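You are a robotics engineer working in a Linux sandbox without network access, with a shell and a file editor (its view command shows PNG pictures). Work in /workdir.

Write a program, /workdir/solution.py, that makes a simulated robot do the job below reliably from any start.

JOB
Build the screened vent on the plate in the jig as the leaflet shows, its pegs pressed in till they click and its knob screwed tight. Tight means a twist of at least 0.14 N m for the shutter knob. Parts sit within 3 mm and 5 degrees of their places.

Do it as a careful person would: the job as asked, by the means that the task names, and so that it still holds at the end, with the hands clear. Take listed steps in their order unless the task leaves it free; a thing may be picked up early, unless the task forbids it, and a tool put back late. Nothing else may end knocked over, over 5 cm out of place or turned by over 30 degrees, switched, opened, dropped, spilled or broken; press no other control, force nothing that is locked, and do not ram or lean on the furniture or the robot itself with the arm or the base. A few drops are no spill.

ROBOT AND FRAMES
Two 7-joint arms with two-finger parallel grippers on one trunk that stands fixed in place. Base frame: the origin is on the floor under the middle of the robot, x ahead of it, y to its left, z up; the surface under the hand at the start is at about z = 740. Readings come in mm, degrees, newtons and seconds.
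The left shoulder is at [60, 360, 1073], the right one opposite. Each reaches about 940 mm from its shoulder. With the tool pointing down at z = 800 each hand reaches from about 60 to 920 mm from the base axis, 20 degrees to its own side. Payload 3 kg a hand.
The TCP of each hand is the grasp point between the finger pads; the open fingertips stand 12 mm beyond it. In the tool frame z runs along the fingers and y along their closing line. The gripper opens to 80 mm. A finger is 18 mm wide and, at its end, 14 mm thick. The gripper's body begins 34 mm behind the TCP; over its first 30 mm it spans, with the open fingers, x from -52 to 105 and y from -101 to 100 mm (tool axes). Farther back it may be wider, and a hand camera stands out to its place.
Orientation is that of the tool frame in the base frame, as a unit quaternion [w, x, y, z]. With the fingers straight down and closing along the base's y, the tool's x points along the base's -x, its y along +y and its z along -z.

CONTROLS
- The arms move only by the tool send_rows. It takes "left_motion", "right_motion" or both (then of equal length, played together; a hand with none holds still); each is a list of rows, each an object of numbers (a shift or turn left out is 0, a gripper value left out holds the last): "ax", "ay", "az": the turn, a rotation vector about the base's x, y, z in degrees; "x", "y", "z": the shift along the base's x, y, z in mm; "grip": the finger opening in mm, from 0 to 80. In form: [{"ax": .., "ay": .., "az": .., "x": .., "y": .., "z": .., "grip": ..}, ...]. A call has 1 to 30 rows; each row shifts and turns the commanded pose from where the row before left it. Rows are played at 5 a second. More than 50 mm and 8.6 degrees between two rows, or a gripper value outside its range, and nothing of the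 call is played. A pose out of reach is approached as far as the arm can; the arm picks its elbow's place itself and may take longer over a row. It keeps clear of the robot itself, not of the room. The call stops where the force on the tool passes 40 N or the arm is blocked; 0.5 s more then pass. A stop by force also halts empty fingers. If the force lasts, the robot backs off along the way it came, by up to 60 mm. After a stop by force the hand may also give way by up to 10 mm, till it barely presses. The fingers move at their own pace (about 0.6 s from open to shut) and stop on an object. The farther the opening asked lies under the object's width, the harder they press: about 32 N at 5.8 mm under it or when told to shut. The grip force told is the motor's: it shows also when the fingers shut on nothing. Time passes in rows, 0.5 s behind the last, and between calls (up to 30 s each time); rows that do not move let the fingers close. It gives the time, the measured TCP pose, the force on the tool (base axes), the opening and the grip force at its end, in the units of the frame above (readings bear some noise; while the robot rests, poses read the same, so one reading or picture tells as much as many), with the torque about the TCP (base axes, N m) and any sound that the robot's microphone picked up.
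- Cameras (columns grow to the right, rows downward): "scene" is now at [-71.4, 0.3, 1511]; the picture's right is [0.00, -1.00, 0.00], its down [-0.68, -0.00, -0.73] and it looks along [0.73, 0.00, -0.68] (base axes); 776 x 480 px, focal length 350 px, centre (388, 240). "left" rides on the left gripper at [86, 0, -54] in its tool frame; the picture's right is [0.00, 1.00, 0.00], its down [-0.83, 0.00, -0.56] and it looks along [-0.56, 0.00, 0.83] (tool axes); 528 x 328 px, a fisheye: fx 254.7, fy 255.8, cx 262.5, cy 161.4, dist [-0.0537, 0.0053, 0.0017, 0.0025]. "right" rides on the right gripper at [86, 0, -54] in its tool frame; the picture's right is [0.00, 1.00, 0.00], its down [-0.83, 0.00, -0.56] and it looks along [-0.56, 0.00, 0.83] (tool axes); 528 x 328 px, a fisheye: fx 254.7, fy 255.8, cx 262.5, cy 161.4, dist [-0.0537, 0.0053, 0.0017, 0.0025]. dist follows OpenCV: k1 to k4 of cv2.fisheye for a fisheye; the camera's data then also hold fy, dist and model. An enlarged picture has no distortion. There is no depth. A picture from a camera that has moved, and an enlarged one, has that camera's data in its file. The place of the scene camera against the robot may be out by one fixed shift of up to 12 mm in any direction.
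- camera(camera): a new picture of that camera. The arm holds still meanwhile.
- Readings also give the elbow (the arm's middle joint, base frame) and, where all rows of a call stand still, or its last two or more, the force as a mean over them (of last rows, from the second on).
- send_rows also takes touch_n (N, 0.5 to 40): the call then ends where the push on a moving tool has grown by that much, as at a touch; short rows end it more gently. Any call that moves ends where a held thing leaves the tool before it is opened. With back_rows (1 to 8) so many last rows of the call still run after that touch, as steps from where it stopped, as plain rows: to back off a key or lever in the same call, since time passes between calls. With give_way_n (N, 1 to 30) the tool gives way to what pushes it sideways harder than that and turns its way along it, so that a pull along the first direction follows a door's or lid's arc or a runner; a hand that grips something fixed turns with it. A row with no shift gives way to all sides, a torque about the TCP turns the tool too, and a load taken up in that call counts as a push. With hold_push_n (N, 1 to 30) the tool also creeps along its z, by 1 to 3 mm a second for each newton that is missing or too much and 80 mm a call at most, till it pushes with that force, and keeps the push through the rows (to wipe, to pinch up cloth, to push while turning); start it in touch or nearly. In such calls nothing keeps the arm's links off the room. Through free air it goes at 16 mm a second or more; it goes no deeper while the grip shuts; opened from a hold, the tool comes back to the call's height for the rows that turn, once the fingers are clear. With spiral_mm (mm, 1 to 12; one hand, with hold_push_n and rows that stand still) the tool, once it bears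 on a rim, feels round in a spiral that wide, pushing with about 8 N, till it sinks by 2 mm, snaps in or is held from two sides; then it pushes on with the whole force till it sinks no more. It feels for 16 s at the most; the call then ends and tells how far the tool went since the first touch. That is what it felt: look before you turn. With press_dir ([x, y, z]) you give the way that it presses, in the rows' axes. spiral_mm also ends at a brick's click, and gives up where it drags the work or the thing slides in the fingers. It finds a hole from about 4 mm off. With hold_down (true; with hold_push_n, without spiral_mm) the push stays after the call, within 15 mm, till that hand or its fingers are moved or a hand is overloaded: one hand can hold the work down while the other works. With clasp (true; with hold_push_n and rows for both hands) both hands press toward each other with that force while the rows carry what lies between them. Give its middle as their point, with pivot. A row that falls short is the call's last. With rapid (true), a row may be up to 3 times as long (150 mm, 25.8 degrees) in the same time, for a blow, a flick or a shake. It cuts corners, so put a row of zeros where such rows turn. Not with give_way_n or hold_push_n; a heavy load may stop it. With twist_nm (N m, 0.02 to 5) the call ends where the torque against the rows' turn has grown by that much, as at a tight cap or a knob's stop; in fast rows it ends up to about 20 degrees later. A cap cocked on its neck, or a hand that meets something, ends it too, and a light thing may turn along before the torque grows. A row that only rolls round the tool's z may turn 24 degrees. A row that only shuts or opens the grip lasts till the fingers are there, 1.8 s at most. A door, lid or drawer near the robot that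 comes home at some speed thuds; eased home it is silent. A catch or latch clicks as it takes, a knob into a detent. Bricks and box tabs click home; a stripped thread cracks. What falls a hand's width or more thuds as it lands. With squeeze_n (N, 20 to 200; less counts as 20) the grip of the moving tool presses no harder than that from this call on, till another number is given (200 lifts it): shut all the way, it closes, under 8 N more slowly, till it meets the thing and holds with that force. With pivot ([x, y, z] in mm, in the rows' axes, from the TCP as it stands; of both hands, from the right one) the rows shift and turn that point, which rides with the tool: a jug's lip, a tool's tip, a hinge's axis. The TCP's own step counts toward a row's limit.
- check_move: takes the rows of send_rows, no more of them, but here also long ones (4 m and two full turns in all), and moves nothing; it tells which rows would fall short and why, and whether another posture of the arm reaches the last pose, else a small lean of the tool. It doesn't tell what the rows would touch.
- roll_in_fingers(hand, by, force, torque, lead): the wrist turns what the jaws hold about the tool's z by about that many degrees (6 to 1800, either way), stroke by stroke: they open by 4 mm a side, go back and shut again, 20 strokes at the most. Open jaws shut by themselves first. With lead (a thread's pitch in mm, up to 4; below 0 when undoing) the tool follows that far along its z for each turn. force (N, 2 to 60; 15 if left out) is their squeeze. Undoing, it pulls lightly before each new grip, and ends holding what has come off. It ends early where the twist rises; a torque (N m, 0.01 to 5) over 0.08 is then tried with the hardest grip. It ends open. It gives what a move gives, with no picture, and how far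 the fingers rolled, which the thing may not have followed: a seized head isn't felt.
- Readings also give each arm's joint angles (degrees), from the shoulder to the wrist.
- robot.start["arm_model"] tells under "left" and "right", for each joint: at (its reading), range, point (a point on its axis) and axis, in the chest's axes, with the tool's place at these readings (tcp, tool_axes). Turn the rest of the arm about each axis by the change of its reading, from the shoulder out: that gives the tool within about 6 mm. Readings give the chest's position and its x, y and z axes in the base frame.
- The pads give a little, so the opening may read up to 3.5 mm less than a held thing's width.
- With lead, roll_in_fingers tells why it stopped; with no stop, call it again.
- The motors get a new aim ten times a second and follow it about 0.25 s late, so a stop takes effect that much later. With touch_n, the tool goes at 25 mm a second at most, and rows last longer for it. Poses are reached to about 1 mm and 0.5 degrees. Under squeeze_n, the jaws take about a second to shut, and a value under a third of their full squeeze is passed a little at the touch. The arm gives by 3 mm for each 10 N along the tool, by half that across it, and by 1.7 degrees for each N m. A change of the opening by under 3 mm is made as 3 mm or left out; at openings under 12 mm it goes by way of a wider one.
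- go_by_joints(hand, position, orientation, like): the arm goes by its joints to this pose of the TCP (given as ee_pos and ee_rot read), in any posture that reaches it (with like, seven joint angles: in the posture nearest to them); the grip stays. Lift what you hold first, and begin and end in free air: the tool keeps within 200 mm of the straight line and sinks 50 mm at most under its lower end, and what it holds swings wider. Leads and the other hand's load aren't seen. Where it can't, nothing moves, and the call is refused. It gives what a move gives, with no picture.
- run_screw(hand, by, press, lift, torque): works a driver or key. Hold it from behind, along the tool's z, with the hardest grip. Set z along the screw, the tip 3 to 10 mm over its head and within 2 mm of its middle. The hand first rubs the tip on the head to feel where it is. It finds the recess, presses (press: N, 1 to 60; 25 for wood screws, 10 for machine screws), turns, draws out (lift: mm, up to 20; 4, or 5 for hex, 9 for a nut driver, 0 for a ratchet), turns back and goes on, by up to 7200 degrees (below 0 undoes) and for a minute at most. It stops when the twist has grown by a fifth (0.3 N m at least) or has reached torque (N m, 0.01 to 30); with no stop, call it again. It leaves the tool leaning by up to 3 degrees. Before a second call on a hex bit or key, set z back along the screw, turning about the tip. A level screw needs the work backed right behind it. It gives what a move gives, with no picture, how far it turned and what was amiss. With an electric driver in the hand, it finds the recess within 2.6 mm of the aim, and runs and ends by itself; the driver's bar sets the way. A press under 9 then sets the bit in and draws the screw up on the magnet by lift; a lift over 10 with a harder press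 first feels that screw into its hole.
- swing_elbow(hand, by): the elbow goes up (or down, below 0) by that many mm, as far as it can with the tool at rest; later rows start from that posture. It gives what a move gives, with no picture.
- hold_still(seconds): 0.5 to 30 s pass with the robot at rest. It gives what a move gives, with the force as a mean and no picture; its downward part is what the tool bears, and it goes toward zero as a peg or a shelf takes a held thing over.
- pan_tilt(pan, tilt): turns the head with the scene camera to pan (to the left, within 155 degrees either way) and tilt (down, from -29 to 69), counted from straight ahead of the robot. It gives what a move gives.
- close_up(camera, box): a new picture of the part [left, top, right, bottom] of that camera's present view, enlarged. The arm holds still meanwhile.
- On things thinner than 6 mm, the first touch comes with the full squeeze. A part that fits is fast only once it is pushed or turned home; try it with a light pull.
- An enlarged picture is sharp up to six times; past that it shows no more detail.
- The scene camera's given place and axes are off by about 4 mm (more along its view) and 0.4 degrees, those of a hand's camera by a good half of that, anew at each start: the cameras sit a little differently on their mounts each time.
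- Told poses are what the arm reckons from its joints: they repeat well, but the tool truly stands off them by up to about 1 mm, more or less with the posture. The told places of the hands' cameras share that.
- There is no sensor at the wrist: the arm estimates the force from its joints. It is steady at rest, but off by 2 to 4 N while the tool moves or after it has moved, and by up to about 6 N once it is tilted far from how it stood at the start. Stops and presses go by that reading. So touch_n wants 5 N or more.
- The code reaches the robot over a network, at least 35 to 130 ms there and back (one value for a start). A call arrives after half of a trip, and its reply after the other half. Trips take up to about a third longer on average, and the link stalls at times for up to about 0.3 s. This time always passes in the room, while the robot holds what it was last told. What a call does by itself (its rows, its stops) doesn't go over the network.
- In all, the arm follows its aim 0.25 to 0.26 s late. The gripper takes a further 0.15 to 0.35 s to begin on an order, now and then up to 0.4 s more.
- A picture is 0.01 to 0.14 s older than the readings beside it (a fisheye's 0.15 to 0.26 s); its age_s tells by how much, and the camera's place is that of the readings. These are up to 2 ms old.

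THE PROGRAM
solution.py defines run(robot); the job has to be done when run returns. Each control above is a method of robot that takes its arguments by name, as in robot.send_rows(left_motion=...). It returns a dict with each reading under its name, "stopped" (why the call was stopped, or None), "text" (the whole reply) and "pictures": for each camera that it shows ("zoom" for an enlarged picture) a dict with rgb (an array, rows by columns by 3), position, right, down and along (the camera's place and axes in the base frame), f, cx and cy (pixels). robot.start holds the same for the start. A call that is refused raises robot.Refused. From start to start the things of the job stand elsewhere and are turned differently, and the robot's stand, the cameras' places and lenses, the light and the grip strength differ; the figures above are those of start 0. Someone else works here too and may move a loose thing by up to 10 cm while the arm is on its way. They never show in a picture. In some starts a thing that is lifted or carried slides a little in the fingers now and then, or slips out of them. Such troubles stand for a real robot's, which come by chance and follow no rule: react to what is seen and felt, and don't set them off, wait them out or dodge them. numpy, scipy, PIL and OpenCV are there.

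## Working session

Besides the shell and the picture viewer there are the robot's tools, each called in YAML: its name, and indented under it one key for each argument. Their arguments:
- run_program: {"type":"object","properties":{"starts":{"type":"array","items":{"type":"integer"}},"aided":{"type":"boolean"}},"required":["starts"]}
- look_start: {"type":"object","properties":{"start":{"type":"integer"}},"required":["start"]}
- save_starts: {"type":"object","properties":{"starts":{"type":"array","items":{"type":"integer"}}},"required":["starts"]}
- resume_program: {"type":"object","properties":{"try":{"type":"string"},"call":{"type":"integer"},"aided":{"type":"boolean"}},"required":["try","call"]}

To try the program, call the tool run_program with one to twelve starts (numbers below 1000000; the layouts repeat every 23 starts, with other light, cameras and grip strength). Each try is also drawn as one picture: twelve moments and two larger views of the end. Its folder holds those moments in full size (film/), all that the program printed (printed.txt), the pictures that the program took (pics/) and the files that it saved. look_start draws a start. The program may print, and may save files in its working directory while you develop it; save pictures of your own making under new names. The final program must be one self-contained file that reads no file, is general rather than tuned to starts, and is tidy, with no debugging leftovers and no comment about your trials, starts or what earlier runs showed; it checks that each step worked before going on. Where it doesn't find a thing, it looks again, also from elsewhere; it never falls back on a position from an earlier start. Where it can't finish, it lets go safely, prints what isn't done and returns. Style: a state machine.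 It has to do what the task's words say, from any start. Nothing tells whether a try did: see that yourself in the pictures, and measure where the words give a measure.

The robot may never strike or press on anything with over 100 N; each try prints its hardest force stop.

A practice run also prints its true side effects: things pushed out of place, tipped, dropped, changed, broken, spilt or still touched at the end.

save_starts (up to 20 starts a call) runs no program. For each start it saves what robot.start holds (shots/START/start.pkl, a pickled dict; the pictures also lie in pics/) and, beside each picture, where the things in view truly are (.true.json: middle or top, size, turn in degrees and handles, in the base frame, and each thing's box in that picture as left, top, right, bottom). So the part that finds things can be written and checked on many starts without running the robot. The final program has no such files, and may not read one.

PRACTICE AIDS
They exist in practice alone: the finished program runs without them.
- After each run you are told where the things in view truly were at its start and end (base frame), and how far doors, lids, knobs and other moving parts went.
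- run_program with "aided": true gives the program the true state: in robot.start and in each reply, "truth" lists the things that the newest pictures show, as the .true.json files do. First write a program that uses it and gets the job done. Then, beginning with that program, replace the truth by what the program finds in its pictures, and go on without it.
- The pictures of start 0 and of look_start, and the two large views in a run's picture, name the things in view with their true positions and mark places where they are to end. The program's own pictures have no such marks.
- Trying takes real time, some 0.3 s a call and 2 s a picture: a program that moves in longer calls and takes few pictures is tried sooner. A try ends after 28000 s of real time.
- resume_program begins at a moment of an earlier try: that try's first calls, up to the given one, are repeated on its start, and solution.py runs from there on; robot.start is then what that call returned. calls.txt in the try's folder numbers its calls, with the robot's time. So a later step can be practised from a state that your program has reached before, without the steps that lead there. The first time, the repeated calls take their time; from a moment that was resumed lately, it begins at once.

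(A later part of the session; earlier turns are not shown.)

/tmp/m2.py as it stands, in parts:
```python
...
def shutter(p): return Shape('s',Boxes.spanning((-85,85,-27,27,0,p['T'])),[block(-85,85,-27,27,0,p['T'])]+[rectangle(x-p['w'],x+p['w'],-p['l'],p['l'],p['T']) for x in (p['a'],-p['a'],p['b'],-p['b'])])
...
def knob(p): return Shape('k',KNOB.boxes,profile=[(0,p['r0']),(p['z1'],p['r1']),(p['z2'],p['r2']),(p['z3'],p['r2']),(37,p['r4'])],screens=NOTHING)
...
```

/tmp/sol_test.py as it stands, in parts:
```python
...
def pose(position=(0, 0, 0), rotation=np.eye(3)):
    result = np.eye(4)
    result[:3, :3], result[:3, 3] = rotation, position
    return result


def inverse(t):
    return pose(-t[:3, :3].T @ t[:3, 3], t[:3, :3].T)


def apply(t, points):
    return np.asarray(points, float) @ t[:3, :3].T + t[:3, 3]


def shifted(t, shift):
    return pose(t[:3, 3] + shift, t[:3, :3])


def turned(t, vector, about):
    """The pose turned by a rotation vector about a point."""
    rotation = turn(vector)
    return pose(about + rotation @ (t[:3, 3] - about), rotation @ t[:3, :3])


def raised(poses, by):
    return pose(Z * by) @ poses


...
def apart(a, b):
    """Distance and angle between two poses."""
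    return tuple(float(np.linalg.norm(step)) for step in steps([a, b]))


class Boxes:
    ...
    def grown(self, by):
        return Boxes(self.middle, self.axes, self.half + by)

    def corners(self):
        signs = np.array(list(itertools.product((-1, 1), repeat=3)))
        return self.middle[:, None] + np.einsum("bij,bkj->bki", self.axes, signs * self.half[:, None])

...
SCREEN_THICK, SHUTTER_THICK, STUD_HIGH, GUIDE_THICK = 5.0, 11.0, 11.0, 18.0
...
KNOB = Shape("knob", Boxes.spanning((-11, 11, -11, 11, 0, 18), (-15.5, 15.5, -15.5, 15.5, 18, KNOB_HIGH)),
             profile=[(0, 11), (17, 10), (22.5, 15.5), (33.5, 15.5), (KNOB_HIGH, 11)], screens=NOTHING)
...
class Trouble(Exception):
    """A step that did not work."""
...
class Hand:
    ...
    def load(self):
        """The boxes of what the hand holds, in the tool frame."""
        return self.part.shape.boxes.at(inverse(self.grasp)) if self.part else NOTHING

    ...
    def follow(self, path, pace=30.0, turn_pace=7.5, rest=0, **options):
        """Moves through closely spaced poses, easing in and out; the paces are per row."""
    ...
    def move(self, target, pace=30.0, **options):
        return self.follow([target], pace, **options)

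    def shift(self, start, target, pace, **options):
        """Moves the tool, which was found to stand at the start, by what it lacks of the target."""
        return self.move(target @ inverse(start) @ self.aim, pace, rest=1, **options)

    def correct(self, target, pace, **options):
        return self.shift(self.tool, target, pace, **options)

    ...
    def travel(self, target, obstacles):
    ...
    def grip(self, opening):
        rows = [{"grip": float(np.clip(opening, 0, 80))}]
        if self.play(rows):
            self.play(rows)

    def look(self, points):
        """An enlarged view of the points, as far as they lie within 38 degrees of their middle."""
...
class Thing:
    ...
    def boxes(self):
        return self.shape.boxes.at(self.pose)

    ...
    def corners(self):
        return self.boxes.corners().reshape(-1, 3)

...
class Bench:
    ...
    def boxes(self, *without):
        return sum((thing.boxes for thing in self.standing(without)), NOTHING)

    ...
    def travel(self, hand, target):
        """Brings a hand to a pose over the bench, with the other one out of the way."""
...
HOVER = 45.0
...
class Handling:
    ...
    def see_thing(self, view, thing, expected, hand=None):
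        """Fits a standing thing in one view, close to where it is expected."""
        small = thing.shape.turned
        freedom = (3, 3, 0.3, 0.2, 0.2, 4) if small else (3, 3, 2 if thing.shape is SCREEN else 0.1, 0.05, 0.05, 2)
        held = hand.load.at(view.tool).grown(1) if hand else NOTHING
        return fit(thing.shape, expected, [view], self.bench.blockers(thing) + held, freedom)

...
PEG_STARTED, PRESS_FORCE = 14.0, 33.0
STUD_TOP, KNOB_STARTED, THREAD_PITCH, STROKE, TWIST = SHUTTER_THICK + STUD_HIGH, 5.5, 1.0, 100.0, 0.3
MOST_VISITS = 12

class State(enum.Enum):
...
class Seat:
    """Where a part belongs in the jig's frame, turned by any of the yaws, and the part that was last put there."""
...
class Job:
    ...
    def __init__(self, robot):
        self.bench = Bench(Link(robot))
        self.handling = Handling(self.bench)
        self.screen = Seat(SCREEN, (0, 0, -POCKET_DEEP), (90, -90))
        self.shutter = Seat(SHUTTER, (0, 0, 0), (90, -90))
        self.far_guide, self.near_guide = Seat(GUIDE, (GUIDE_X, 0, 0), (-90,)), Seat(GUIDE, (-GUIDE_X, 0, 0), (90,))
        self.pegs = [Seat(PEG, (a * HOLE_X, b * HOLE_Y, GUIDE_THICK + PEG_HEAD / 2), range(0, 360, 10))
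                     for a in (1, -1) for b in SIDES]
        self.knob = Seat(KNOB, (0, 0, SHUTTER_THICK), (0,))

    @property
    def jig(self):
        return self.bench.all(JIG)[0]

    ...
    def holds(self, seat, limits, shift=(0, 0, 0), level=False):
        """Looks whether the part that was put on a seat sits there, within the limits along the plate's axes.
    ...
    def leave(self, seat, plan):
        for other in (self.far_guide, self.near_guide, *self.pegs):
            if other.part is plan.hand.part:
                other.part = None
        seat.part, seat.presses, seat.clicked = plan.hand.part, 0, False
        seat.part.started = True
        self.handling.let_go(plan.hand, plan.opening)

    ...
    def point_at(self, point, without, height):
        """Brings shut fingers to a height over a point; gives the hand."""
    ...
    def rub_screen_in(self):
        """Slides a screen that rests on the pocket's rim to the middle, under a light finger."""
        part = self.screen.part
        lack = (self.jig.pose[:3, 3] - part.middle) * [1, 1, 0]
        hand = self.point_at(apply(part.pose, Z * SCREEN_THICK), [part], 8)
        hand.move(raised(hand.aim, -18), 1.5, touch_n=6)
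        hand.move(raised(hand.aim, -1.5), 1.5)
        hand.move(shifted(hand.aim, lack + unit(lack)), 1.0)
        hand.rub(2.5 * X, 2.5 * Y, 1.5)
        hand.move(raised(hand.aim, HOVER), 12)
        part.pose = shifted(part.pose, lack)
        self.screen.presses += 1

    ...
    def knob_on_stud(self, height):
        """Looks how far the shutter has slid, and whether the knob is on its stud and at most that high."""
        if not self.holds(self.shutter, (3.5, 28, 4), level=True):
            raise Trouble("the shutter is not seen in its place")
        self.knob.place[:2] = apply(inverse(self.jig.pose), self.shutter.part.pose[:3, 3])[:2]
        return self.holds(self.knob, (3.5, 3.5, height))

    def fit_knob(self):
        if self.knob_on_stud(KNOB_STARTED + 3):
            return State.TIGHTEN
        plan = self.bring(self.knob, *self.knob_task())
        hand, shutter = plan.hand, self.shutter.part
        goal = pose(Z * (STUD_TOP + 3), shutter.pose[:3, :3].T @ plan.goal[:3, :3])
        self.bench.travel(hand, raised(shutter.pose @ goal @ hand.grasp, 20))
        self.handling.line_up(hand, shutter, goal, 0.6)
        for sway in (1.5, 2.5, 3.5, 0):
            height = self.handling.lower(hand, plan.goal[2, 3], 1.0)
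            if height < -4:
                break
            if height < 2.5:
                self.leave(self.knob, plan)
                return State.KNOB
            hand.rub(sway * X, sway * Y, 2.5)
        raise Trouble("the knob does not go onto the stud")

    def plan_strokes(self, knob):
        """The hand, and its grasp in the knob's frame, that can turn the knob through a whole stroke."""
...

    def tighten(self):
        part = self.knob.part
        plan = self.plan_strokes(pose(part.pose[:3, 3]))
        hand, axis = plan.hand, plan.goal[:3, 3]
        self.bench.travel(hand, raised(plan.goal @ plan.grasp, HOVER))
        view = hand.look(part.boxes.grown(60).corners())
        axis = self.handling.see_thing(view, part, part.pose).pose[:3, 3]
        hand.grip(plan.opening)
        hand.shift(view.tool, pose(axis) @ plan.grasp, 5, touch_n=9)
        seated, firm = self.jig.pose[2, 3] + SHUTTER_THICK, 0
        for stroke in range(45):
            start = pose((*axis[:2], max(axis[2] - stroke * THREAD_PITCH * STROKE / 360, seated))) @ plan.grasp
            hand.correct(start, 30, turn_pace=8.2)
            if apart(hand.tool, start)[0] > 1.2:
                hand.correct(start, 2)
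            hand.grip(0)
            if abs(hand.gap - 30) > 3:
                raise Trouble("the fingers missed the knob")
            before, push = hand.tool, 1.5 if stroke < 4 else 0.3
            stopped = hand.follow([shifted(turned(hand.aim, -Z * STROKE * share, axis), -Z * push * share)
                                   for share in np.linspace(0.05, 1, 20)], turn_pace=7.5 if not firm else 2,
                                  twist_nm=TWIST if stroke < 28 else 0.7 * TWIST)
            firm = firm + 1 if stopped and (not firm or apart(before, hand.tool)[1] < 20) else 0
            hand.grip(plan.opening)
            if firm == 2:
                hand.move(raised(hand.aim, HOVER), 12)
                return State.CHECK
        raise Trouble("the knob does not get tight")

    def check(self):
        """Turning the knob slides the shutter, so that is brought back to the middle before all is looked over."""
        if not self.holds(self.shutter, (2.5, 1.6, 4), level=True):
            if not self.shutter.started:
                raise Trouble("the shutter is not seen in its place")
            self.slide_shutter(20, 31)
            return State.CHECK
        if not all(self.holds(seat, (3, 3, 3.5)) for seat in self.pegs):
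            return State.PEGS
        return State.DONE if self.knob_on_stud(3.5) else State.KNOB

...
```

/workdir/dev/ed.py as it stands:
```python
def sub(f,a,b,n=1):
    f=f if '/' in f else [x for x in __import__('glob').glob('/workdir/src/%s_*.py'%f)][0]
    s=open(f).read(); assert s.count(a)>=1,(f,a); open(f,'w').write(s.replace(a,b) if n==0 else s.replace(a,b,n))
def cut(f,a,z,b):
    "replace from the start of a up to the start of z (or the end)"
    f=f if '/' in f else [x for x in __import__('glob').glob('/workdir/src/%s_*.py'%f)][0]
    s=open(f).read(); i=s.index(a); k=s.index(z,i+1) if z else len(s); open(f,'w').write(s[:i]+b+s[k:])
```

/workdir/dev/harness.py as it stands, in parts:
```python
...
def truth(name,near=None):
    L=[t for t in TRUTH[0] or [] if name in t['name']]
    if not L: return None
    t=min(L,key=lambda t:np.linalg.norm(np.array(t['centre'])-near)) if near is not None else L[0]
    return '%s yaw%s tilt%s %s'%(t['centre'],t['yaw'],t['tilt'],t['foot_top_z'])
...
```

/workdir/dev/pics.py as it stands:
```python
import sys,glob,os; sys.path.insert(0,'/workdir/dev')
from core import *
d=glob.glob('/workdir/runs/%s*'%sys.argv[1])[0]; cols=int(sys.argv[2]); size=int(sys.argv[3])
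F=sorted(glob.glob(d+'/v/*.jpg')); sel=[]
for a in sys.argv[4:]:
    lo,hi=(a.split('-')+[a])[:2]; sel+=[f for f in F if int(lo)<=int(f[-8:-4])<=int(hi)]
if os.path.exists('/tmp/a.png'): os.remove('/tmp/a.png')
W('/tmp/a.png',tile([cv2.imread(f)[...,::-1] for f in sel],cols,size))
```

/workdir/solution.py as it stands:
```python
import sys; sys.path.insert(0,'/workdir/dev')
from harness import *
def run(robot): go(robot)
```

```bash
cd /workdir && export W=200; dev/lg 035_start48 118 168 | grep -v "seen"; echo; dev/lg 035_start51 553 616 | grep -v -E "lack|held"; echo; dev/lg 035_start50 788 813 | grep -E "holds|STATE"
```

```text
 0 STATE SURVEY
 118 let_go left 55.00
 120 STATE SCREEN
 127 holds Fit 0.75/0.74 <809.0 71.0 761.3 y-90.3 z[-0.01, 0.02, 1.0]> [0.8 0.3 2.4] plate [ 0.4 -1. -0.7] [810.0, 70.0, 765.0] yaw-90.0 tilt0 [762.0, 767.0]
 127 plan_at <808.6 72.1 767.1 y0.0> [screen<808.6 71.9 762.1 y-90.2 z[-0.01, 0.02, 1.0]>]
 127 TROUBLE the fingers cannot get there
 127 take_stock 
 165 STATE SCREEN

 0 STATE SURVEY
 553 > left 13 {'touch_n': 6} [761.4, 53.0, 810.9] F [0.8, -1.8, 1.2] T [0.18, 0.31, 0.23] gap 15.1 stopped in row 13 (left hand): the force on the tool changed by as much as was asked; the commanded 
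 553 height 0.9
 553 let_go left
 555 STATE PEGS
 561 holds Fit 0.49/0.51 <767.3 54.4 808.3 y0.0> [ 0.6 0.1 17.5] plate [-0.6 2.2 -1.2] [767.0, 55.0, 795.0] yaw-148.0 tilt1 [774.0, 817.0]
 561 plan_at <767.2 52.3 798.5 y0.0> [peg<767.7 52.2 809.5 y0.1>]
 565 > left 25 {'touch_n': 33.0} [768.5, 51.6, 810.8] F [0.8, 0.1, 0.7] T [0.11, 0.19, 0.14] gap 10.1 heard: snap | stops so far: 1, the hardest at 40 N | stopped in row 22 (left hand): the force on t
 565 pressed [768.5 51.6 810.8] {'snap'}
 566 STATE PEGS
 571 holds Fit 0.75/0.79 <766.8 53.8 790.6 y0.0> [0.2 0.5 0.1] plate [-0.6 1.9 -1.3] [767.0, 54.0, 777.0] yaw-148.0 tilt1 [756.0, 799.0]
 571 STATE PEGS
 571 STATE KNOB
 576 holds Fit 0.51/0.56 <808.9 -33.3 766.6 y-269.9> [1.9 0.2 1.4] plate [ 0.5 -0.8 -0.2] [810.0, -30.0, 779.0] yaw90.0 tilt0 [768.0, 790.0]
 579 seen 1 Fit 0.57/0.60 <562.0 84.1 738.6 y-0.0> [563.0, 84.0, 758.0] yaw-51.0 tilt0 [740.0, 777.0]
 581 seen 2 Fit 0.56/0.57 <562.3 84.1 739.2 y0.0> [563.0, 84.0, 758.0] yaw-51.0 tilt0 [740.0, 777.0]
 581 tight 0.0
 581 = plan_direct Plan 0.1 right g<-1.2 0.0 32.1 y0.0 z[0.17, 0.0, -0.98]> op43 goal<808.5 -32.5 784.5 y0.0> 
 581 pick knob<562.5 84.2 740.0 y0.0> Plan 0.1 right g<-1.2 0.0 32.1 y0.0 z[0.17, 0.0, -0.98]> op43 goal<808.5 -32.5 784.5 y0.0>
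 584 = see_thing Fit 0.47/0.50 <565.2 82.8 740.5 y0.0 z[-0.01, -0.0, 1.0]> 
 586 > right 6 {'touch_n': 12} [563.8, 83.3, 785.1] F [-1.7, 0.5, -1.2] T [0.21, -0.31, 0.27] gap 42.8 stops so far: 1, the hardest at 40 N
 587 > right 8 {'touch_n': 9} [563.8, 82.5, 772.9] F [-0.9, -0.9, 0.0] T [0.28, -0.17, 0.21] gap 42.8 stops so far: 1, the hardest at 40 N
 592 = see_thing Fit 0.61/0.62 <809.7 -31.8 768.1 y-270.0> 
 593 > right 9 {'touch_n': 10} [807.7, -31.4, 825.1] F [0.3, 0.6, -0.3] T [0.01, 0.11, 0.47] gap 29.9 stops so far: 1, the hardest at 40 N
 594 = see_thing Fit 0.57/0.57 <810.4 -31.8 768.3 y89.9> 
 595 > right 4 {'touch_n': 10} [808.1, -31.7, 825.3] F [-0.6, -0.2, -0.6] T [0.18, -0.07, 0.54] gap 29.9 stops so far: 1, the hardest at 40 N
 596 = see_thing Fit 0.59/0.59 <809.4 -31.8 768.4 y-269.9> 
 597 > right 19 {'touch_n': 6} [808.6, -31.4, 822.8] F [-0.3, -0.5, -0.8] T [0.24, -0.13, 0.58] gap 29.9 stops so far: 1, the hardest at 40 N | stopped in row 9 (right hand): the force on the tool cha
 597 height 6.6
 599 > right 13 {'touch_n': 6} [809.3, -31.9, 816.7] F [0.8, -0.3, -0.7] T [0.3, -0.02, 0.28] gap 29.9 stops so far: 1, the hardest at 40 N | stopped in row 10 (right hand): the force on the tool chan
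 599 height 0.5
 599 let_go right
 601 STATE KNOB
 607 holds Fit 0.41/0.53 <807.1 -34.0 766.7 y89.1> [4.1 1.2 0.6] plate [-0.3 -0.6 -0.6] [809.0, -31.0, 779.0] yaw90.0 tilt0 [768.0, 790.0]
 607 TROUBLE the shutter is not seen in its place
 607 take_stock []
 607 STATE KNOB
 611 holds Fit 0.50/0.56 <809.6 -33.7 767.0 y-269.9> [0.7 0.7 1.5] plate [-0. -0.3 0.5] [809.0, -31.0, 779.0] yaw90.0 tilt0 [768.0, 790.0]
 615 holds Fit 0.81/0.83 <809.0 -33.4 785.0 y0.0> [0.2 1.9 4.6] plate [-0.3 -2. 1.4] [809.0, -31.0, 803.0] yaw-53.0 tilt0 [784.0, 821.0]
 615 STATE TIGHTEN

 0 STATE SURVEY
 788 STATE CHECK
 793 holds Fit 0.56/0.62 <809.7 168.9 767.7 y89.6> [1. 0.8 0.6] plate [-0.2 -0.7 0.3] [810.0, 169.0, 779.0] yaw-90.0 tilt0 [768.0, 790.0]
 797 holds Fit 0.65/0.70 <852.8 84.6 792.4 y0.0> [0.4 0.4 0.6] plate [ 0. -0.2 1. ] [853.0, 84.0, 777.0] yaw-149.0 tilt0 [756.0, 799.0]
 801 holds Fit 0.48/0.50 <852.6 256.8 798.6 y0.0> [1.1 2.3 5.9] plate [ 0.9 -0.8 0.7] [853.0, 254.0, 777.0] yaw87.0 tilt0 [756.0, 799.0]
 801 STATE PEGS
 805 holds Fit 0.56/0.62 <853.0 254.4 792.6 y0.0> [0.3 0.5 0.6] plate [ 0.2 -1.3 1.2] [853.0, 254.0, 777.0] yaw87.0 tilt0 [756.0, 799.0]
 805 STATE PEGS
 805 STATE KNOB
 809 holds Fit 0.52/0.53 <810.1 168.8 766.9 y89.6> [0.8 1.8 2.4] plate [-0.2 0.3 1.3] [810.0, 169.0, 779.0] yaw-90.0 tilt0 [768.0, 790.0]
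 813 holds Fit 0.72/0.74 <809.8 168.6 777.2 y0.0> [0. 1. 2.6] plate [-0.5 1.1 0.8] [810.0, 169.0, 797.0] yaw-15.0 tilt0 [778.0, 815.0]
 813 STATE TIGHTEN
```

```bash
cd /workdir && PYTHONPATH=dev python - <<'E'
from ed import *
sub('h','''STUD_TOP, KNOB_STARTED, THREAD_PITCH, STROKE, TWIST = SHUTTER_THICK + STUD_HIGH, 5.5, 1.0, 100.0, 0.3
''','''STUD_TOP, KNOB_SEAT, KNOB_STARTED = SHUTTER_THICK + STUD_HIGH, SHUTTER_THICK - 1, 6.5
THREAD_PITCH, THREAD_TURN, STROKE = 1.0, 6.2 * 360, 100.0
TIGHT_TWIST, JAM_TWIST = 0.3, 0.9
''')
sub('h','''        self.knob = Seat(KNOB, (0, 0, SHUTTER_THICK), (0,))
''','''        self.knob, self.turn_left = Seat(KNOB, (0, 0, KNOB_SEAT), (0,)), THREAD_TURN
''')
sub('h','''        if not self.holds(self.shutter, (3.5, 28, 4), level=True):
            raise Trouble("the shutter is not seen in its place")
        self.knob.place[:2] = apply(inverse(self.jig.pose), self.shutter.part.pose[:3, 3])[:2]
        return self.holds(self.knob, (3.5, 3.5, height))
''','''        if not self.holds(self.shutter, (10, 28, 5), level=True):
            raise Trouble("the shutter is not seen in its place")
        self.knob.place[1] = apply(inverse(self.jig.pose), self.shutter.part.pose[:3, 3])[1]
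        return self.holds(self.knob, (6, 6, height))
''')
sub('h','''                self.leave(self.knob, plan)
''','''                self.leave(self.knob, plan)
                self.turn_left = THREAD_TURN
''')
cut('h','    def tighten(self):','    def check(self):','''    def stroke(self, plan, axis, angle, turn_pace, twist):
        """Takes the knob, turns it and lets go; gives how far the hand turned and whether the twist stopped it."""
        hand, thread = plan.hand, max(self.turn_left, 0) * THREAD_PITCH / 360
        start = pose((*axis[:2], self.jig.pose[2, 3] + KNOB_SEAT + thread)) @ plan.grasp
        hand.correct(start, 30, turn_pace=8.2)
        if apart(hand.tool, start)[0] > 1.2:
            hand.correct(start, 2)
        hand.grip(0)
        if abs(hand.gap - 30) > 3:
            raise Trouble("the fingers missed the knob")
        before, push = hand.tool, 1.5 if self.turn_left > THREAD_TURN - 400 else 0.3
        stopped = hand.follow([shifted(turned(hand.aim, -Z * angle * share, axis), -Z * push * share)
                               for share in np.linspace(0.05, 1, 20)], turn_pace=turn_pace, twist_nm=twist)
        made = apart(before, hand.tool)[1]
        log('stroke', round(self.turn_left), round(made), truth('knob'), truth('shutter'))
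        self.turn_left -= made
        hand.grip(plan.opening)
        return made, bool(stopped)

    def tighten(self):
        """Runs the knob down its whole thread, and then on till two slow strokes in a row soon meet the twist.

        The arm's own friction can pass for that twist, so it is not heeded earlier. The pads slip on a tight knob.
        """
        part = self.knob.part
        plan = self.plan_strokes(pose(part.pose[:3, 3]))
        hand, firm = plan.hand, 0
        self.bench.travel(hand, raised(plan.goal @ plan.grasp, HOVER))
        view = hand.look(part.boxes.grown(60).corners())
        axis = self.handling.see_thing(view, part, part.pose).pose[:3, 3]
        hand.grip(plan.opening)
        hand.shift(view.tool, pose(axis) @ plan.grasp, 5, touch_n=9)
        for attempt in range(45):
            if self.turn_left > 0:
                self.stroke(plan, axis, min(STROKE, self.turn_left + 5), 7.5, JAM_TWIST)
                continue
            made, stopped = self.stroke(plan, axis, STROKE / 2, 2, TIGHT_TWIST * (1 if self.turn_left > -150 else 0.7))
            firm = firm + 1 if stopped and made < 25 else 0
            if firm == 2:
                hand.move(raised(hand.aim, HOVER), 12)
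                return State.CHECK
        raise Trouble("the knob does not get tight")

''')
sub('h','for attempt in range(45):','for _ in range(45):')
sub('h','if not self.holds(self.shutter, (2.5, 1.6, 4), level=True):','if not self.holds(self.shutter, (10, 1.6, 5), level=True):')
sub('h','''        hand = self.point_at(apply(part.pose, Z * SCREEN_THICK), [part], 8)
''','''        top = np.maximum(apply(part.pose, Z * SCREEN_THICK), (-np.inf, -np.inf, self.jig.pose[2, 3] + 1))
        hand = self.point_at(top, [part], 8)
''')
E
python dev/build.py /tmp/sol_test.py
for d in runs/03[0-5]_*; do [ -f $d/log.txt ] && awk '/STATE SHUTTER/{exit} /holds/' $d/log.txt | sed -E 's/.*Fit ([0-9.]+)\/[0-9.]+ <[0-9.]+ [-0-9.]+ ([0-9.]+).*> (\[[^]]*\]) plate \[.* ([-0-9.]+) *\] \[([0-9]+).0, (-?[0-9]+).0, ([0-9]+)\.0\] yaw.*/\1 z\2 \3 p\4 =\5,\6,\7;/' | tr -s ' ' | tr '\n' ' ' && echo; done
```

```text
1973 lines
 108 holds Fit 0.78/0.77 <809.7 70.9 763.1 y-89.9 z[-0.0, 0.0, 1.0]> [0.5 0.7 1. ] [810.0, 70.0, 765.0] yaw-90.0 tilt0 [762.0, 767.0] 
 120 holds Fit 0.69/0.74 <808.5 -82.2 764.6 y-269.9 z[-0.0, 0.04, 1.0]> [0.7 1.5 6.1] [810.0, -82.0, 768.0] yaw90.0 tilt2 [762.0, 773.0]  133 holds Fit 0.77/0.76 <808.9 -81.5 764.3 y-269.6 z[0.0, -0.0, 1.0]> [0.7 0.6 2.7] [810.0, -80.0, 765.0] yaw90.0 tilt0 [762.0, 767.0] 
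 117 holds Fit 0.75/0.78 <810.3 -31.7 764.1 y-89.8 z[0.0, -0.0, 1.0]> [0.6 0.6 1.2] [810.0, -31.0, 765.0] yaw-90.0 tilt0 [762.0, 767.0] 
 111 holds Fit 0.72/0.75 <811.5 -34.8 767.9 y-89.6 z[0.0, 0.02, 1.0]> [1.1 3. 7.2] [811.0, -34.0, 770.0] yaw-90.0 tilt0 [768.0, 773.0]  124 holds Fit 0.70/0.70 <809.7 -32.0 764.3 y-89.6 z[-0.0, 0.0, 1.0]> [0.4 0.4 2.4] [810.0, -31.0, 765.0] yaw-90.0 tilt0 [762.0, 767.0] 
 143 holds Fit 0.75/0.76 <808.6 -28.5 764.6 y-89.9 z[-0.0, -0.02, 1.0]> [0.8 1.3 4.6] [810.0, -29.0, 768.0] yaw-90.0 tilt2 [762.0, 773.0]  156 holds Fit 0.79/0.77 <809.0 -29.9 760.8 y-89.6 z[0.0, -0.0, 1.0]> [0.5 0.2 0.5] [811.0, -30.0, 765.0] yaw-90.0 tilt0 [762.0, 767.0] 
 119 holds Fit 0.68/0.73 <809.0 -81.7 766.9 y-269.6 z[0.0, 0.0, 1.0]> [1.1 0.8 4.7] [809.0, -81.0, 770.0] yaw90.0 tilt0 [768.0, 773.0]  132 holds Fit 0.77/0.73 <809.8 -81.5 764.8 y-269.8 z[-0.0, -0.0, 1.0]> [0.1 0.4 2.6] [810.0, -80.0, 765.0] yaw90.0 tilt0 [762.0, 767.0] 
0.71 z767.4 [1. 1.3 5. ] p-0.1 =811,-32,770; 0.75 z762.0 [0.9 0.4 0.6] p0.1 =809,-31,765; 
0.71 z766.6 [1.2 0.8 4.6] p-0.5 =809,-81,770; 0.73 z763.9 [0.9 0.3 2.1] p-0.6 =809,-81,765; 
0.73 z764.0 [0.7 1.1 5.5] p-0.7 =810,-31,768; 0.75 z761.3 [0.6 0.5 0.7] p-0.5 =810,-30,765; 
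0.77 z765.5 [0.5 1.2 4. ] p0.9 =810,71,768; 0.75 z762.8 [0.2 0. 0.7] p1. =810,70,765; 
0.78 z762.2 [0.4 0.3 0.2] p-0.6 =810,70,765; 
0.73 z764.0 [0.4 2.4 5.4] p-1. =810,-33,768; 0.79 z760.5 [0.3 0.2 0.9] p-1. =810,-30,765; 
0.71 z765.1 [0.5 0.7 6. ] p-0. =810,-31,768; 0.68 z762.2 [0.6 0.2 0.2] p-0.5 =810,-30,765; 
0.72 z764.4 [0.7 3.7 6.1] p-1. =810,-34,768; 0.75 z760.7 [0.4 0.1 0.7] p-1.1 =810,-30,765; 
0.81 z762.4 [0.7 0.3 0.2] p0. =809,-130,765; 
0.73 z767.6 [2.3 0.8 5.2] p-0.1 =812,-31,770; 0.77 z763.1 [1.1 0.6 1.2] p0.3 =809,-29,765; 
0.70 z765.2 [0.7 2.2 4.8] p-1.5 =809,-33,770; 0.78 z760.4 [0.4 0.2 1.6] p-1.2 =810,-30,765; 
0.68 z765.9 [1.9 0.6 6.1] p0.3 =809,-131,768; 0.79 z763.2 [0.8 0.9 1.1] p0.2 =809,-131,765; 
0.77 z763.9 [0.6 0.2 3.3] p-0.3 =811,-30,765; 0.77 z763.7 [0.6 0.7 3. ] p-0.2 =810,-31,765; 
0.66 z765.8 [0.5 4.4 6.5] p-0.7 =810,-35,768; 0.79 z762.2 [0.5 0.8 1.9] p-0.7 =810,-30,765; 
0.75 z761.3 [0.8 0.3 2.4] p-0.7 =810,70,765; 0.75 z761.9 [0.8 0.4 0.3] p-1. =810,70,765; 
0.67 z767.8 [1.9 1.2 5.5] p0. =812,-31,770; 0.79 z762.4 [0.8 0.9 1. ] p-0.4 =810,-31,765; 
0.79 z763.2 [0.9 0.8 2.4] p-0.4 =810,169,765; 
0.68 z765.1 [0.2 3.9 6.1] p-0.3 =810,-34,768; 0.75 z762.3 [0.7 0.5 2.1] p-0.5 =810,-30,765; 
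```

run_program:
  starts: [48,52,53,54,55,56,57,58]
  aided: true

```text
start 48: the program ran to its end; ended at 1850 s after 824 calls; force stops 0; side effects: none; picture: runs/036_start48/film.png
truly, at the start (base frame, mm): insect screen middle [810.0, 288.0, 756.0], turned 0.0 degrees; slotted shutter middle [758.0, 427.0, 761.0], turned 117.0 degrees; rebated guide middle [766.0, -151.0, 749.0], turned 13.0 degrees; rebated guide middle [853.0, -236.0, 749.0], turned 2.0 degrees; headed peg middle [558.0, -61.0, 747.0], turned 176.0 degrees; headed peg middle [659.0, -64.0, 747.0], turned -129.0 degrees; headed peg middle [697.0, 94.0, 747.0], turned -23.0 degrees; headed peg middle [625.0, 275.0, 747.0], turned 112.0 degrees; shutter knob middle [586.0, 78.0, 758.0], turned 37.0 degrees; vent plate middle [810.0, 70.0, 760.0], turned -90.0 degrees
truly, at the end (base frame, mm): insect screen middle [810.0, 70.0, 765.0], turned -90.0 degrees; slotted shutter middle [810.0, 70.0, 779.0], turned -89.0 degrees; rebated guide middle [850.0, 70.0, 777.0], turned -90.0 degrees; rebated guide middle [770.0, 70.0, 777.0], turned 90.0 degrees; headed peg middle [767.0, -15.0, 777.0], turned 178.0 degrees; headed peg middle [853.0, 155.0, 777.0], turned 69.0 degrees; headed peg middle [767.0, 155.0, 777.0], turned 178.0 degrees; headed peg middle [853.0, -15.0, 777.0], turned -109.0 degrees; shutter knob middle [810.0, 70.0, 797.0], turned 36.0 degrees
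clearing the room round the jig: the peg is no longer where it was
clearing the room round the jig: stopped in row 15 (left hand): the held thing left the tool; the commanded pose is now the measured one
the near guide: stopped in row 6 (right hand): the held thing left the tool; the commanded pose is now the measured one
The vent is built.

start 52: the program ran to its end; ended at 1904 s after 877 calls; force stops 1, the hardest at 40 N; side effects: none; picture: runs/036_start52/film.png
truly, at the start (base frame, mm): insect screen middle [810.0, 288.0, 756.0], turned 0.0 degrees; slotted shutter middle [839.0, 412.0, 764.0], turned 86.0 degrees; rebated guide middle [641.0, -137.0, 749.0], turned 172.0 degrees; rebated guide middle [728.0, -289.0, 749.0], turned -25.0 degrees; headed peg middle [730.0, 223.0, 747.0], turned 104.0 degrees; headed peg middle [631.0, 160.0, 747.0], turned -169.0 degrees; headed peg middle [627.0, -24.0, 747.0], turned -101.0 degrees; headed peg middle [562.0, 19.0, 747.0], turned -63.0 degrees; shutter knob middle [878.0, -139.0, 758.0], turned -147.0 degrees; vent plate middle [810.0, 70.0, 760.0], turned -90.0 degrees
truly, at the end (base frame, mm): insect screen middle [810.0, 70.0, 765.0], turned -90.0 degrees; slotted shutter middle [811.0, 70.0, 779.0], turned -90.0 degrees; rebated guide middle [770.0, 70.0, 777.0], turned 90.0 degrees; rebated guide middle [850.0, 70.0, 777.0], turned -90.0 degrees; headed peg middle [767.0, 155.0, 777.0], turned 13.0 degrees; headed peg middle [767.0, -15.0, 777.0], turned -89.0 degrees; headed peg middle [853.0, 155.0, 777.0], turned 64.0 degrees; headed peg middle [853.0, -15.0, 777.0], turned 140.0 degrees; shutter knob middle [811.0, 70.0, 797.0], turned -149.0 degrees
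the pegs: the peg does not find its hole
the pegs: stopped in row 13 (right hand): the held thing left the tool; the commanded pose is now the measured one
the knob: the knob does not go onto the stud
the knob: the knob does not go onto the stud
The vent is built.

start 53: the program ran to its end; ended at 1946 s after 871 calls; force stops 0; side effects: none; picture: runs/036_start53/film.png
truly, at the start (base frame, mm): insect screen middle [810.0, 188.0, 756.0], turned 0.0 degrees; slotted shutter middle [789.0, 320.0, 762.0], turned -36.0 degrees; rebated guide middle [821.0, -232.0, 749.0], turned 1.0 degrees; rebated guide middle [826.0, -409.0, 749.0], turned -145.0 degrees; headed peg middle [713.0, 83.0, 752.0], turned 165.0 degrees; headed peg middle [592.0, 92.0, 747.0], turned 123.0 degrees; headed peg middle [555.0, -166.0, 747.0], turned 107.0 degrees; shutter knob middle [582.0, -42.0, 758.0], turned 150.0 degrees
truly, at the end (base frame, mm): insect screen middle [810.0, -30.0, 765.0], turned -90.0 degrees; slotted shutter middle [810.0, -31.0, 779.0], turned -91.0 degrees; rebated guide middle [850.0, -30.0, 777.0], turned -90.0 degrees; rebated guide middle [770.0, -30.0, 777.0], turned 90.0 degrees; headed peg middle [853.0, -115.0, 777.0], turned -25.0 degrees; headed peg middle [767.0, 55.0, 777.0], turned -170.0 degrees; headed peg middle [767.0, -115.0, 777.0], turned -109.0 degrees; headed peg middle [853.0, 55.0, 777.0], turned -113.0 degrees; shutter knob middle [810.0, -31.0, 797.0], turned 150.0 degrees
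clearing the room round the jig: the peg is no longer where it was
the pegs: the peg does not find its hole
The vent is built.

start 54: the program ran to its end; ended at 1377 s after 652 calls; force stops 0; side effects: none; picture: runs/036_start54/film.png
truly, at the start (base frame, mm): insect screen middle [810.0, 188.0, 756.0], turned 0.0 degrees; slotted shutter middle [811.0, 301.0, 765.0], turned -49.0 degrees; rebated guide middle [773.0, -218.0, 749.0], turned -4.0 degrees; rebated guide middle [898.0, -301.0, 749.0], turned -8.0 degrees; headed peg middle [669.0, 261.0, 747.0], turned 128.0 degrees; headed peg middle [627.0, -269.0, 747.0], turned 77.0 degrees; headed peg middle [755.0, 117.0, 747.0], turned 110.0 degrees; headed peg middle [558.0, 59.0, 747.0], turned -69.0 degrees; shutter knob middle [845.0, -390.0, 758.0], turned -51.0 degrees
truly, at the end (base frame, mm): insect screen middle [810.0, -30.0, 765.0], turned -90.0 degrees; slotted shutter middle [810.0, -30.0, 779.0], turned -90.0 degrees; rebated guide middle [850.0, -30.0, 777.0], turned -90.0 degrees; rebated guide middle [770.0, -30.0, 777.0], turned 90.0 degrees; headed peg middle [853.0, 55.0, 777.0], turned 102.0 degrees; headed peg middle [767.0, 55.0, 777.0], turned -171.0 degrees; headed peg middle [853.0, -115.0, 777.0], turned -163.0 degrees; headed peg middle [767.0, -115.0, 777.0], turned -121.0 degrees; shutter knob middle [810.0, -30.0, 797.0], turned -51.0 degrees
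The vent is built.

start 55: the program ran to its end; ended at 1481 s after 682 calls; force stops 0; side effects: none; picture: runs/036_start55/film.png
truly, at the start (base frame, mm): insect screen middle [810.0, 138.0, 756.0], turned 0.0 degrees; slotted shutter middle [775.0, 230.0, 765.0], turned -33.0 degrees; rebated guide middle [834.0, -249.0, 749.0], turned 2.0 degrees; rebated guide middle [697.0, -378.0, 749.0], turned -26.0 degrees; headed peg middle [620.0, -160.0, 747.0], turned -160.0 degrees; headed peg middle [740.0, 73.0, 747.0], turned -57.0 degrees; headed peg middle [653.0, -255.0, 747.0], turned 143.0 degrees; headed peg middle [577.0, 31.0, 747.0], turned 170.0 degrees; shutter knob middle [569.0, -57.0, 758.0], turned 170.0 degrees
truly, at the end (base frame, mm): insect screen middle [810.0, -80.0, 765.0], turned 90.0 degrees; slotted shutter middle [810.0, -80.0, 779.0], turned 90.0 degrees; rebated guide middle [770.0, -80.0, 777.0], turned 90.0 degrees; rebated guide middle [850.0, -80.0, 777.0], turned -90.0 degrees; headed peg middle [767.0, 5.0, 778.0], turned -119.0 degrees; headed peg middle [853.0, 5.0, 777.0], turned 109.0 degrees; headed peg middle [853.0, -165.0, 778.0], turned -118.0 degrees; headed peg middle [767.0, -165.0, 777.0], turned -110.0 degrees; shutter knob middle [810.0, -80.0, 797.0], turned 171.0 degrees
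the pegs: stopped in row 12 (right hand): the held thing left the tool; the commanded pose is now the measured one
The vent is built.

start 56: the program ran to its end; ended at 1386 s after 636 calls; force stops 0; side effects: none; picture: runs/036_start56/film.png
truly, at the start (base frame, mm): insect screen middle [810.0, 288.0, 756.0], turned 0.0 degrees; slotted shutter middle [699.0, 371.0, 751.0], turned -93.0 degrees; rebated guide middle [850.0, -137.0, 749.0], turned 178.0 degrees; rebated guide middle [814.0, -230.0, 749.0], turned -14.0 degrees; headed peg middle [579.0, 90.0, 747.0], turned 73.0 degrees; headed peg middle [566.0, 164.0, 747.0], turned -174.0 degrees; headed peg middle [619.0, -160.0, 747.0], turned 146.0 degrees; headed peg middle [654.0, -50.0, 747.0], turned 18.0 degrees; shutter knob middle [613.0, 3.0, 758.0], turned -69.0 degrees; vent plate middle [810.0, 70.0, 760.0], turned -90.0 degrees
truly, at the end (base frame, mm): insect screen middle [810.0, 69.0, 765.0], turned -90.0 degrees; slotted shutter middle [810.0, 70.0, 779.0], turned -90.0 degrees; rebated guide middle [770.0, 70.0, 777.0], turned 90.0 degrees; rebated guide middle [850.0, 70.0, 777.0], turned -90.0 degrees; headed peg middle [853.0, 154.0, 777.0], turned 109.0 degrees; headed peg middle [767.0, 154.0, 777.0], turned -169.0 degrees; headed peg middle [767.0, -16.0, 777.0], turned -122.0 degrees; headed peg middle [853.0, -16.0, 777.0], turned -144.0 degrees; shutter knob middle [810.0, 70.0, 797.0], turned -79.0 degrees
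The vent is built.

start 57: the program ran to its end; ended at 1429 s after 676 calls; force stops 0; side effects: none; picture: runs/036_start57/film.png
truly, at the start (base frame, mm): insect screen middle [810.0, 138.0, 756.0], turned 0.0 degrees; slotted shutter middle [744.0, 275.0, 754.0], turned -147.0 degrees; rebated guide middle [795.0, -275.0, 749.0], turned -13.0 degrees; rebated guide middle [882.0, -407.0, 749.0], turned -166.0 degrees; headed peg middle [595.0, -139.0, 747.0], turned 133.0 degrees; headed peg middle [707.0, -18.0, 747.0], turned 147.0 degrees; headed peg middle [685.0, 148.0, 747.0], turned 132.0 degrees; headed peg middle [709.0, -86.0, 747.0], turned -14.0 degrees; shutter knob middle [591.0, -213.0, 758.0], turned -135.0 degrees
truly, at the end (base frame, mm): insect screen middle [810.0, -80.0, 765.0], turned 90.0 degrees; slotted shutter middle [810.0, -80.0, 779.0], turned -90.0 degrees; rebated guide middle [770.0, -80.0, 777.0], turned 90.0 degrees; rebated guide middle [850.0, -80.0, 777.0], turned -90.0 degrees; headed peg middle [767.0, 5.0, 777.0], turned 152.0 degrees; headed peg middle [767.0, -165.0, 777.0], turned -122.0 degrees; headed peg middle [853.0, 5.0, 777.0], turned 109.0 degrees; headed peg middle [853.0, -165.0, 777.0], turned -119.0 degrees; shutter knob middle [810.0, -80.0, 797.0], turned -135.0 degrees
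the pegs: stopped in row 3 (right hand): the held thing left the tool; the commanded pose is now the measured one
The vent is built.

start 58: the program ran to its end; ended at 2811 s after 1249 calls; force stops 0; side effects: none; picture: runs/036_start58/film.png
truly, at the start (base frame, mm): insect screen middle [810.0, 188.0, 756.0], turned 0.0 degrees; slotted shutter middle [833.0, 337.0, 761.0], turned 65.0 degrees; rebated guide middle [784.0, -210.0, 749.0], turned 179.0 degrees; rebated guide middle [886.0, -399.0, 749.0], turned -90.0 degrees; headed peg middle [698.0, -48.0, 747.0], turned 18.0 degrees; headed peg middle [751.0, 122.0, 747.0], turned 106.0 degrees; headed peg middle [553.0, -101.0, 747.0], turned 118.0 degrees; headed peg middle [652.0, -133.0, 747.0], turned 88.0 degrees; shutter knob middle [663.0, 161.0, 758.0], turned -85.0 degrees
truly, at the end (base frame, mm): insect screen middle [810.0, -30.0, 765.0], turned -90.0 degrees; slotted shutter middle [810.0, -29.0, 779.0], turned -90.0 degrees; rebated guide middle [850.0, -30.0, 777.0], turned -90.0 degrees; rebated guide middle [770.0, -30.0, 777.0], turned 90.0 degrees; headed peg middle [767.0, -115.0, 777.0], turned -120.0 degrees; headed peg middle [853.0, -115.0, 777.0], turned -163.0 degrees; headed peg middle [767.0, 55.0, 777.0], turned -168.0 degrees; headed peg middle [853.0, 55.0, 777.0], turned 119.0 degrees; shutter knob middle [810.0, -29.0, 797.0], turned -84.0 degrees
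the far guide: the guide is no longer where it was
the far guide: the guide is no longer where it was
the far guide: the guide is no longer where it was
the far guide: the guide is no longer where it was
the pegs: the peg does not find its hole
The vent is built.
```

```bash
cd /workdir && python dev/build.py dev/sol_v2.py; dev/st 036_start5[238]; export W=210; for n in $(grep -E "TROUBLE the (peg does not|knob does not)" runs/036_start52/log.txt | awk '{print $1}'); do dev/lg 036_start52 $((n-16)) $n | grep -v -E "STATE SURVEY|send_rows|^ *[0-9]+ >" ; echo; done
```

```text
1973 lines
036_start52: 0:SURVEY 77:SCREEN 104 112:SHUTTER 134 141:CLEAR 158 158:FAR_GUIDE 190 196:NEAR_GUIDE 234 239:PEGS [T264] 297 [T311] [J320] 351 371 384 390 434 445 450 491 503 508 [F526] 551 562 567 567:KNOB [T603] 615 [T647] 658 687 696:TIGHTEN 824:CHECK 842 
036_start53: 0:SURVEY 131:SCREEN 154 168 173:SHUTTER 197 203:CLEAR [T221] 267 284 349 349:FAR_GUIDE 379 386:NEAR_GUIDE 428 434:PEGS 457 468 473 493 503 509 [T556] 580 600 612 617 655 666 671 671:KNOB 699 708:TIGHTEN 835:CHECK 
036_start58: 0:SURVEY 94:SCREEN 117 130 135:SHUTTER 163 169:CLEAR 189 209 209:FAR_GUIDE 239 [T250] 391 [T401] 547 [T556] 635 [T643] 715 767 774:NEAR_GUIDE 824 829:PEGS 853 864 869 889 902 907 [T932] 954 974 985 990 1029 1041 1047 1047:KNOB 1087 1097:TIGHTEN 1214:CHECK 
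 252 held Fit 0.57/0.69 <478.1 109.2 775.6 y0.2 z[0.99, 0.0, 0.16]> moved <-1.4 0.1 -1.2 y-0.0>
 255 held Fit 0.15/0.20 <844.7 -31.6 831.1 y60.3> moved <1.3 0.3 -0.1 y0.0>
 255 = see_thing Fit 0.61/0.78 <850.4 69.2 768.0 y-89.9> 
 258 height 13.2
 260 height 13.0
 263 height 10.4
 264 TROUBLE the peg does not find its hole

 587 held Fit 0.45/0.47 <811.1 71.5 812.8 y0.0> moved <-0.0 -0.1 -0.0 y-0.0>
 587 = see_thing Fit 0.58/0.62 <810.6 69.1 768.0 y-88.7> 
 587 lack [ -0.44 -2.31 -19.8 ] [ 0.71 2.59 19.89]
 589 held Fit 0.53/0.56 <811.8 69.7 792.3 y1.1 z[-0.0, 0.01, 1.0]> moved <1.0 0.4 0.0 y0.0>
 589 = see_thing Fit 0.56/0.62 <810.4 68.9 767.9 y-88.7> 
 589 lack [-1.31 -0.75 0.62] [1.34 0.82 0.71]
 591 held Fit 0.53/0.56 <810.5 68.8 793.6 y1.1 z[0.01, 0.01, 1.0]> moved <-0.0 0.0 -0.0 y-0.0>
 591 = see_thing Fit 0.61/0.66 <808.9 69.1 767.9 y-89.9> 
 591 lack [-1.7 0.32 -0.67] [2.15 0.67 0.79]
 593 held Fit 0.54/0.58 <809.5 69.3 793.2 y0.2> moved <0.2 -0.0 -0.0 y-0.0>
 593 = see_thing Fit 0.64/0.69 <808.5 68.9 767.8 y-90.0> 
 593 lack [-0.92 -0.43 -0.39] [1.05 0.59 0.45]
 595 height 6.0
 597 height 5.9
 599 height 5.6
 602 height 5.4
 603 TROUBLE the knob does not go onto the stud

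 634 held Fit 0.35/0.37 <880.3 -137.6 765.0 y0.2> moved <-0.3 -0.2 0.5 y-0.0>
 636 held Fit 0.40/0.43 <812.8 80.7 813.2 y0.2> moved <1.1 0.5 0.3 y-0.0>
 636 = see_thing Fit 0.69/0.72 <809.6 78.2 767.8 y-89.7> 
 636 lack [ -3.27 -2.37 -20.33] [ 3.33 2.43 20.42]
 638 held Fit 0.51/0.55 <809.1 78.3 792.3 y0.2> moved <-0.6 -0.2 -0.1 y0.0>
 638 = see_thing Fit 0.63/0.68 <809.4 78.5 767.7 y-89.7> 
 638 lack [0.17 0.3 0.45] [0.22 0.36 0.54]
 639 height 6.0
 641 height 6.0
 643 height 6.0
 646 height 5.7
 647 TROUBLE the knob does not go onto the stud
```

```bash
cd /workdir && python - <<'E'
import pickle,numpy as np
for n in (589,591,593,594,636,638,674,676,678,680):
    try: d=pickle.load(open('runs/036_start52/v/%04d.pkl'%n,'rb'))
    except: continue
    T={t['name']:t['centre'] for t in d['truth'] or [] if t['name'] in('shutter knob','slotted shutter')}
    print(n,{k:(v[0][:3,3].round(1).tolist(),round(v[1],2)) for k,v in d['best'].items()},T)
E
W=210 dev/lg 036_start52 670 690 | grep -v -E "STATE SURVEY"; python dev/pics.py 036_start52 4 400 255-255 593-593 638-638 678-678
```

```text
589 {'knob': ([811.8, 69.7, 792.3], np.float64(0.53)), 'shutter': ([810.4, 68.9, 767.9], np.float64(0.56))} {'slotted shutter': [810.0, 70.0, 779.0], 'shutter knob': [809.0, 70.0, 810.0]}
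591 {'knob': ([810.5, 68.8, 793.6], np.float64(0.53)), 'shutter': ([808.9, 69.1, 767.9], np.float64(0.61))} {'slotted shutter': [810.0, 70.0, 779.0], 'shutter knob': [808.0, 69.0, 812.0]}
593 {'knob': ([809.5, 69.3, 793.2], np.float64(0.54)), 'shutter': ([808.5, 68.9, 767.8], np.float64(0.64))} {'slotted shutter': [810.0, 70.0, 779.0], 'shutter knob': [806.0, 70.0, 811.0]}
636 {'knob': ([812.8, 80.7, 813.2], np.float64(0.4)), 'shutter': ([809.6, 78.2, 767.8], np.float64(0.69))} {'slotted shutter': [810.0, 80.0, 779.0], 'shutter knob': [810.0, 80.0, 831.0]}
638 {'knob': ([809.1, 78.3, 792.3], np.float64(0.51)), 'shutter': ([809.4, 78.5, 767.7], np.float64(0.63))} {'slotted shutter': [810.0, 80.0, 779.0], 'shutter knob': [807.0, 78.0, 810.0]}
676 {'knob': ([880.4, -140.8, 765.4], np.float64(0.36))} {'slotted shutter': [811.0, 89.0, 779.0], 'shutter knob': [879.0, -141.0, 783.0]}
678 {'knob': ([812.9, 91.2, 812.9], np.float64(0.4)), 'shutter': ([811.4, 87.6, 767.9], np.float64(0.57))} {'slotted shutter': [811.0, 89.0, 779.0], 'shutter knob': [810.0, 90.0, 831.0]}
680 {'knob': ([810.6, 86.6, 793.5], np.float64(0.47)), 'shutter': ([812.4, 87.9, 767.7], np.float64(0.61))} {'slotted shutter': [811.0, 89.0, 779.0], 'shutter knob': [808.0, 86.0, 812.0]}
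 670 = see_thing Fit 0.41/0.42 <879.6 -139.6 740.0 y0.1> 
 672 > right 6 {'touch_n': 12} [875.3, -141.6, 783.5] F [2.0, -4.0, 3.6] T [0.17, 0.5, 0.33] gap 42.9 stops so far: 1, the hardest at 40 N
 673 > right 8 {'touch_n': 9} [877.3, -141.7, 773.1] F [0.9, -1.9, 3.1] T [-0.06, 0.25, 0.37] gap 42.9 stops so far: 1, the hardest at 40 N
 676 held Fit 0.36/0.39 <880.4 -140.8 765.4 y0.2> moved <-0.6 -0.6 -0.1 y-0.0>
 678 held Fit 0.40/0.44 <812.9 91.2 812.9 y0.2> moved <1.3 0.8 0.1 y0.0>
 678 = see_thing Fit 0.57/0.61 <811.4 87.6 767.9 y-88.8> 
 678 lack [ -1.57 -3.54 -20.03] [ 1.87 3.8 20.07]
 679 > right 9 {'touch_n': 10} [807.1, 84.6, 826.5] F [1.3, -2.6, 3.0] T [-0.06, 0.32, 0.18] gap 29.7 stops so far: 1, the hardest at 40 N
 680 held Fit 0.47/0.49 <810.6 86.6 793.5 y1.1> moved <-0.8 -0.4 -0.1 y-0.0>
 680 = see_thing Fit 0.61/0.66 <812.4 87.9 767.7 y-90.0> 
 680 lack [ 1.77 1.3 -0.79] [2.09 1.63 0.84]
 681 > right 4 {'touch_n': 10} [807.9, 86.2, 825.3] F [0.8, -2.6, 1.0] T [0.03, 0.19, 0.33] gap 29.7 stops so far: 1, the hardest at 40 N
 682 held Fit 0.50/0.53 <811.6 88.4 792.4 y0.3> moved <0.2 0.1 -0.0 y-0.0>
 682 = see_thing Fit 0.60/0.66 <812.7 87.8 767.6 y-89.9> 
 682 lack [ 1. -0.53 0.23] [1.1 0.61 0.28]
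 683 > right 4 {'touch_n': 10} [808.6, 86.3, 825.7] F [0.8, -1.5, 1.7] T [-0.08, 0.2, 0.26] gap 29.7 stops so far: 1, the hardest at 40 N
 684 held Fit 0.48/0.50 <812.2 87.9 793.1 y-0.2> moved <-0.2 -0.1 -0.0 y-0.0>
 684 = see_thing Fit 0.61/0.66 <812.7 87.6 767.6 y-89.8> 
 684 lack [ 0.47 -0.2 -0.44] [0.56 0.28 0.48]
 685 > right 18 {'touch_n': 6} [809.4, 86.2, 817.3] F [0.4, -2.0, 2.9] T [0.12, 0.23, 0.31] gap 29.7 stops so far: 1, the hardest at 40 N | stopped in row 15 (right hand): the force on the tool changed by as mu
 685 height -0.1
 685 let_go right
 687 STATE KNOB
```

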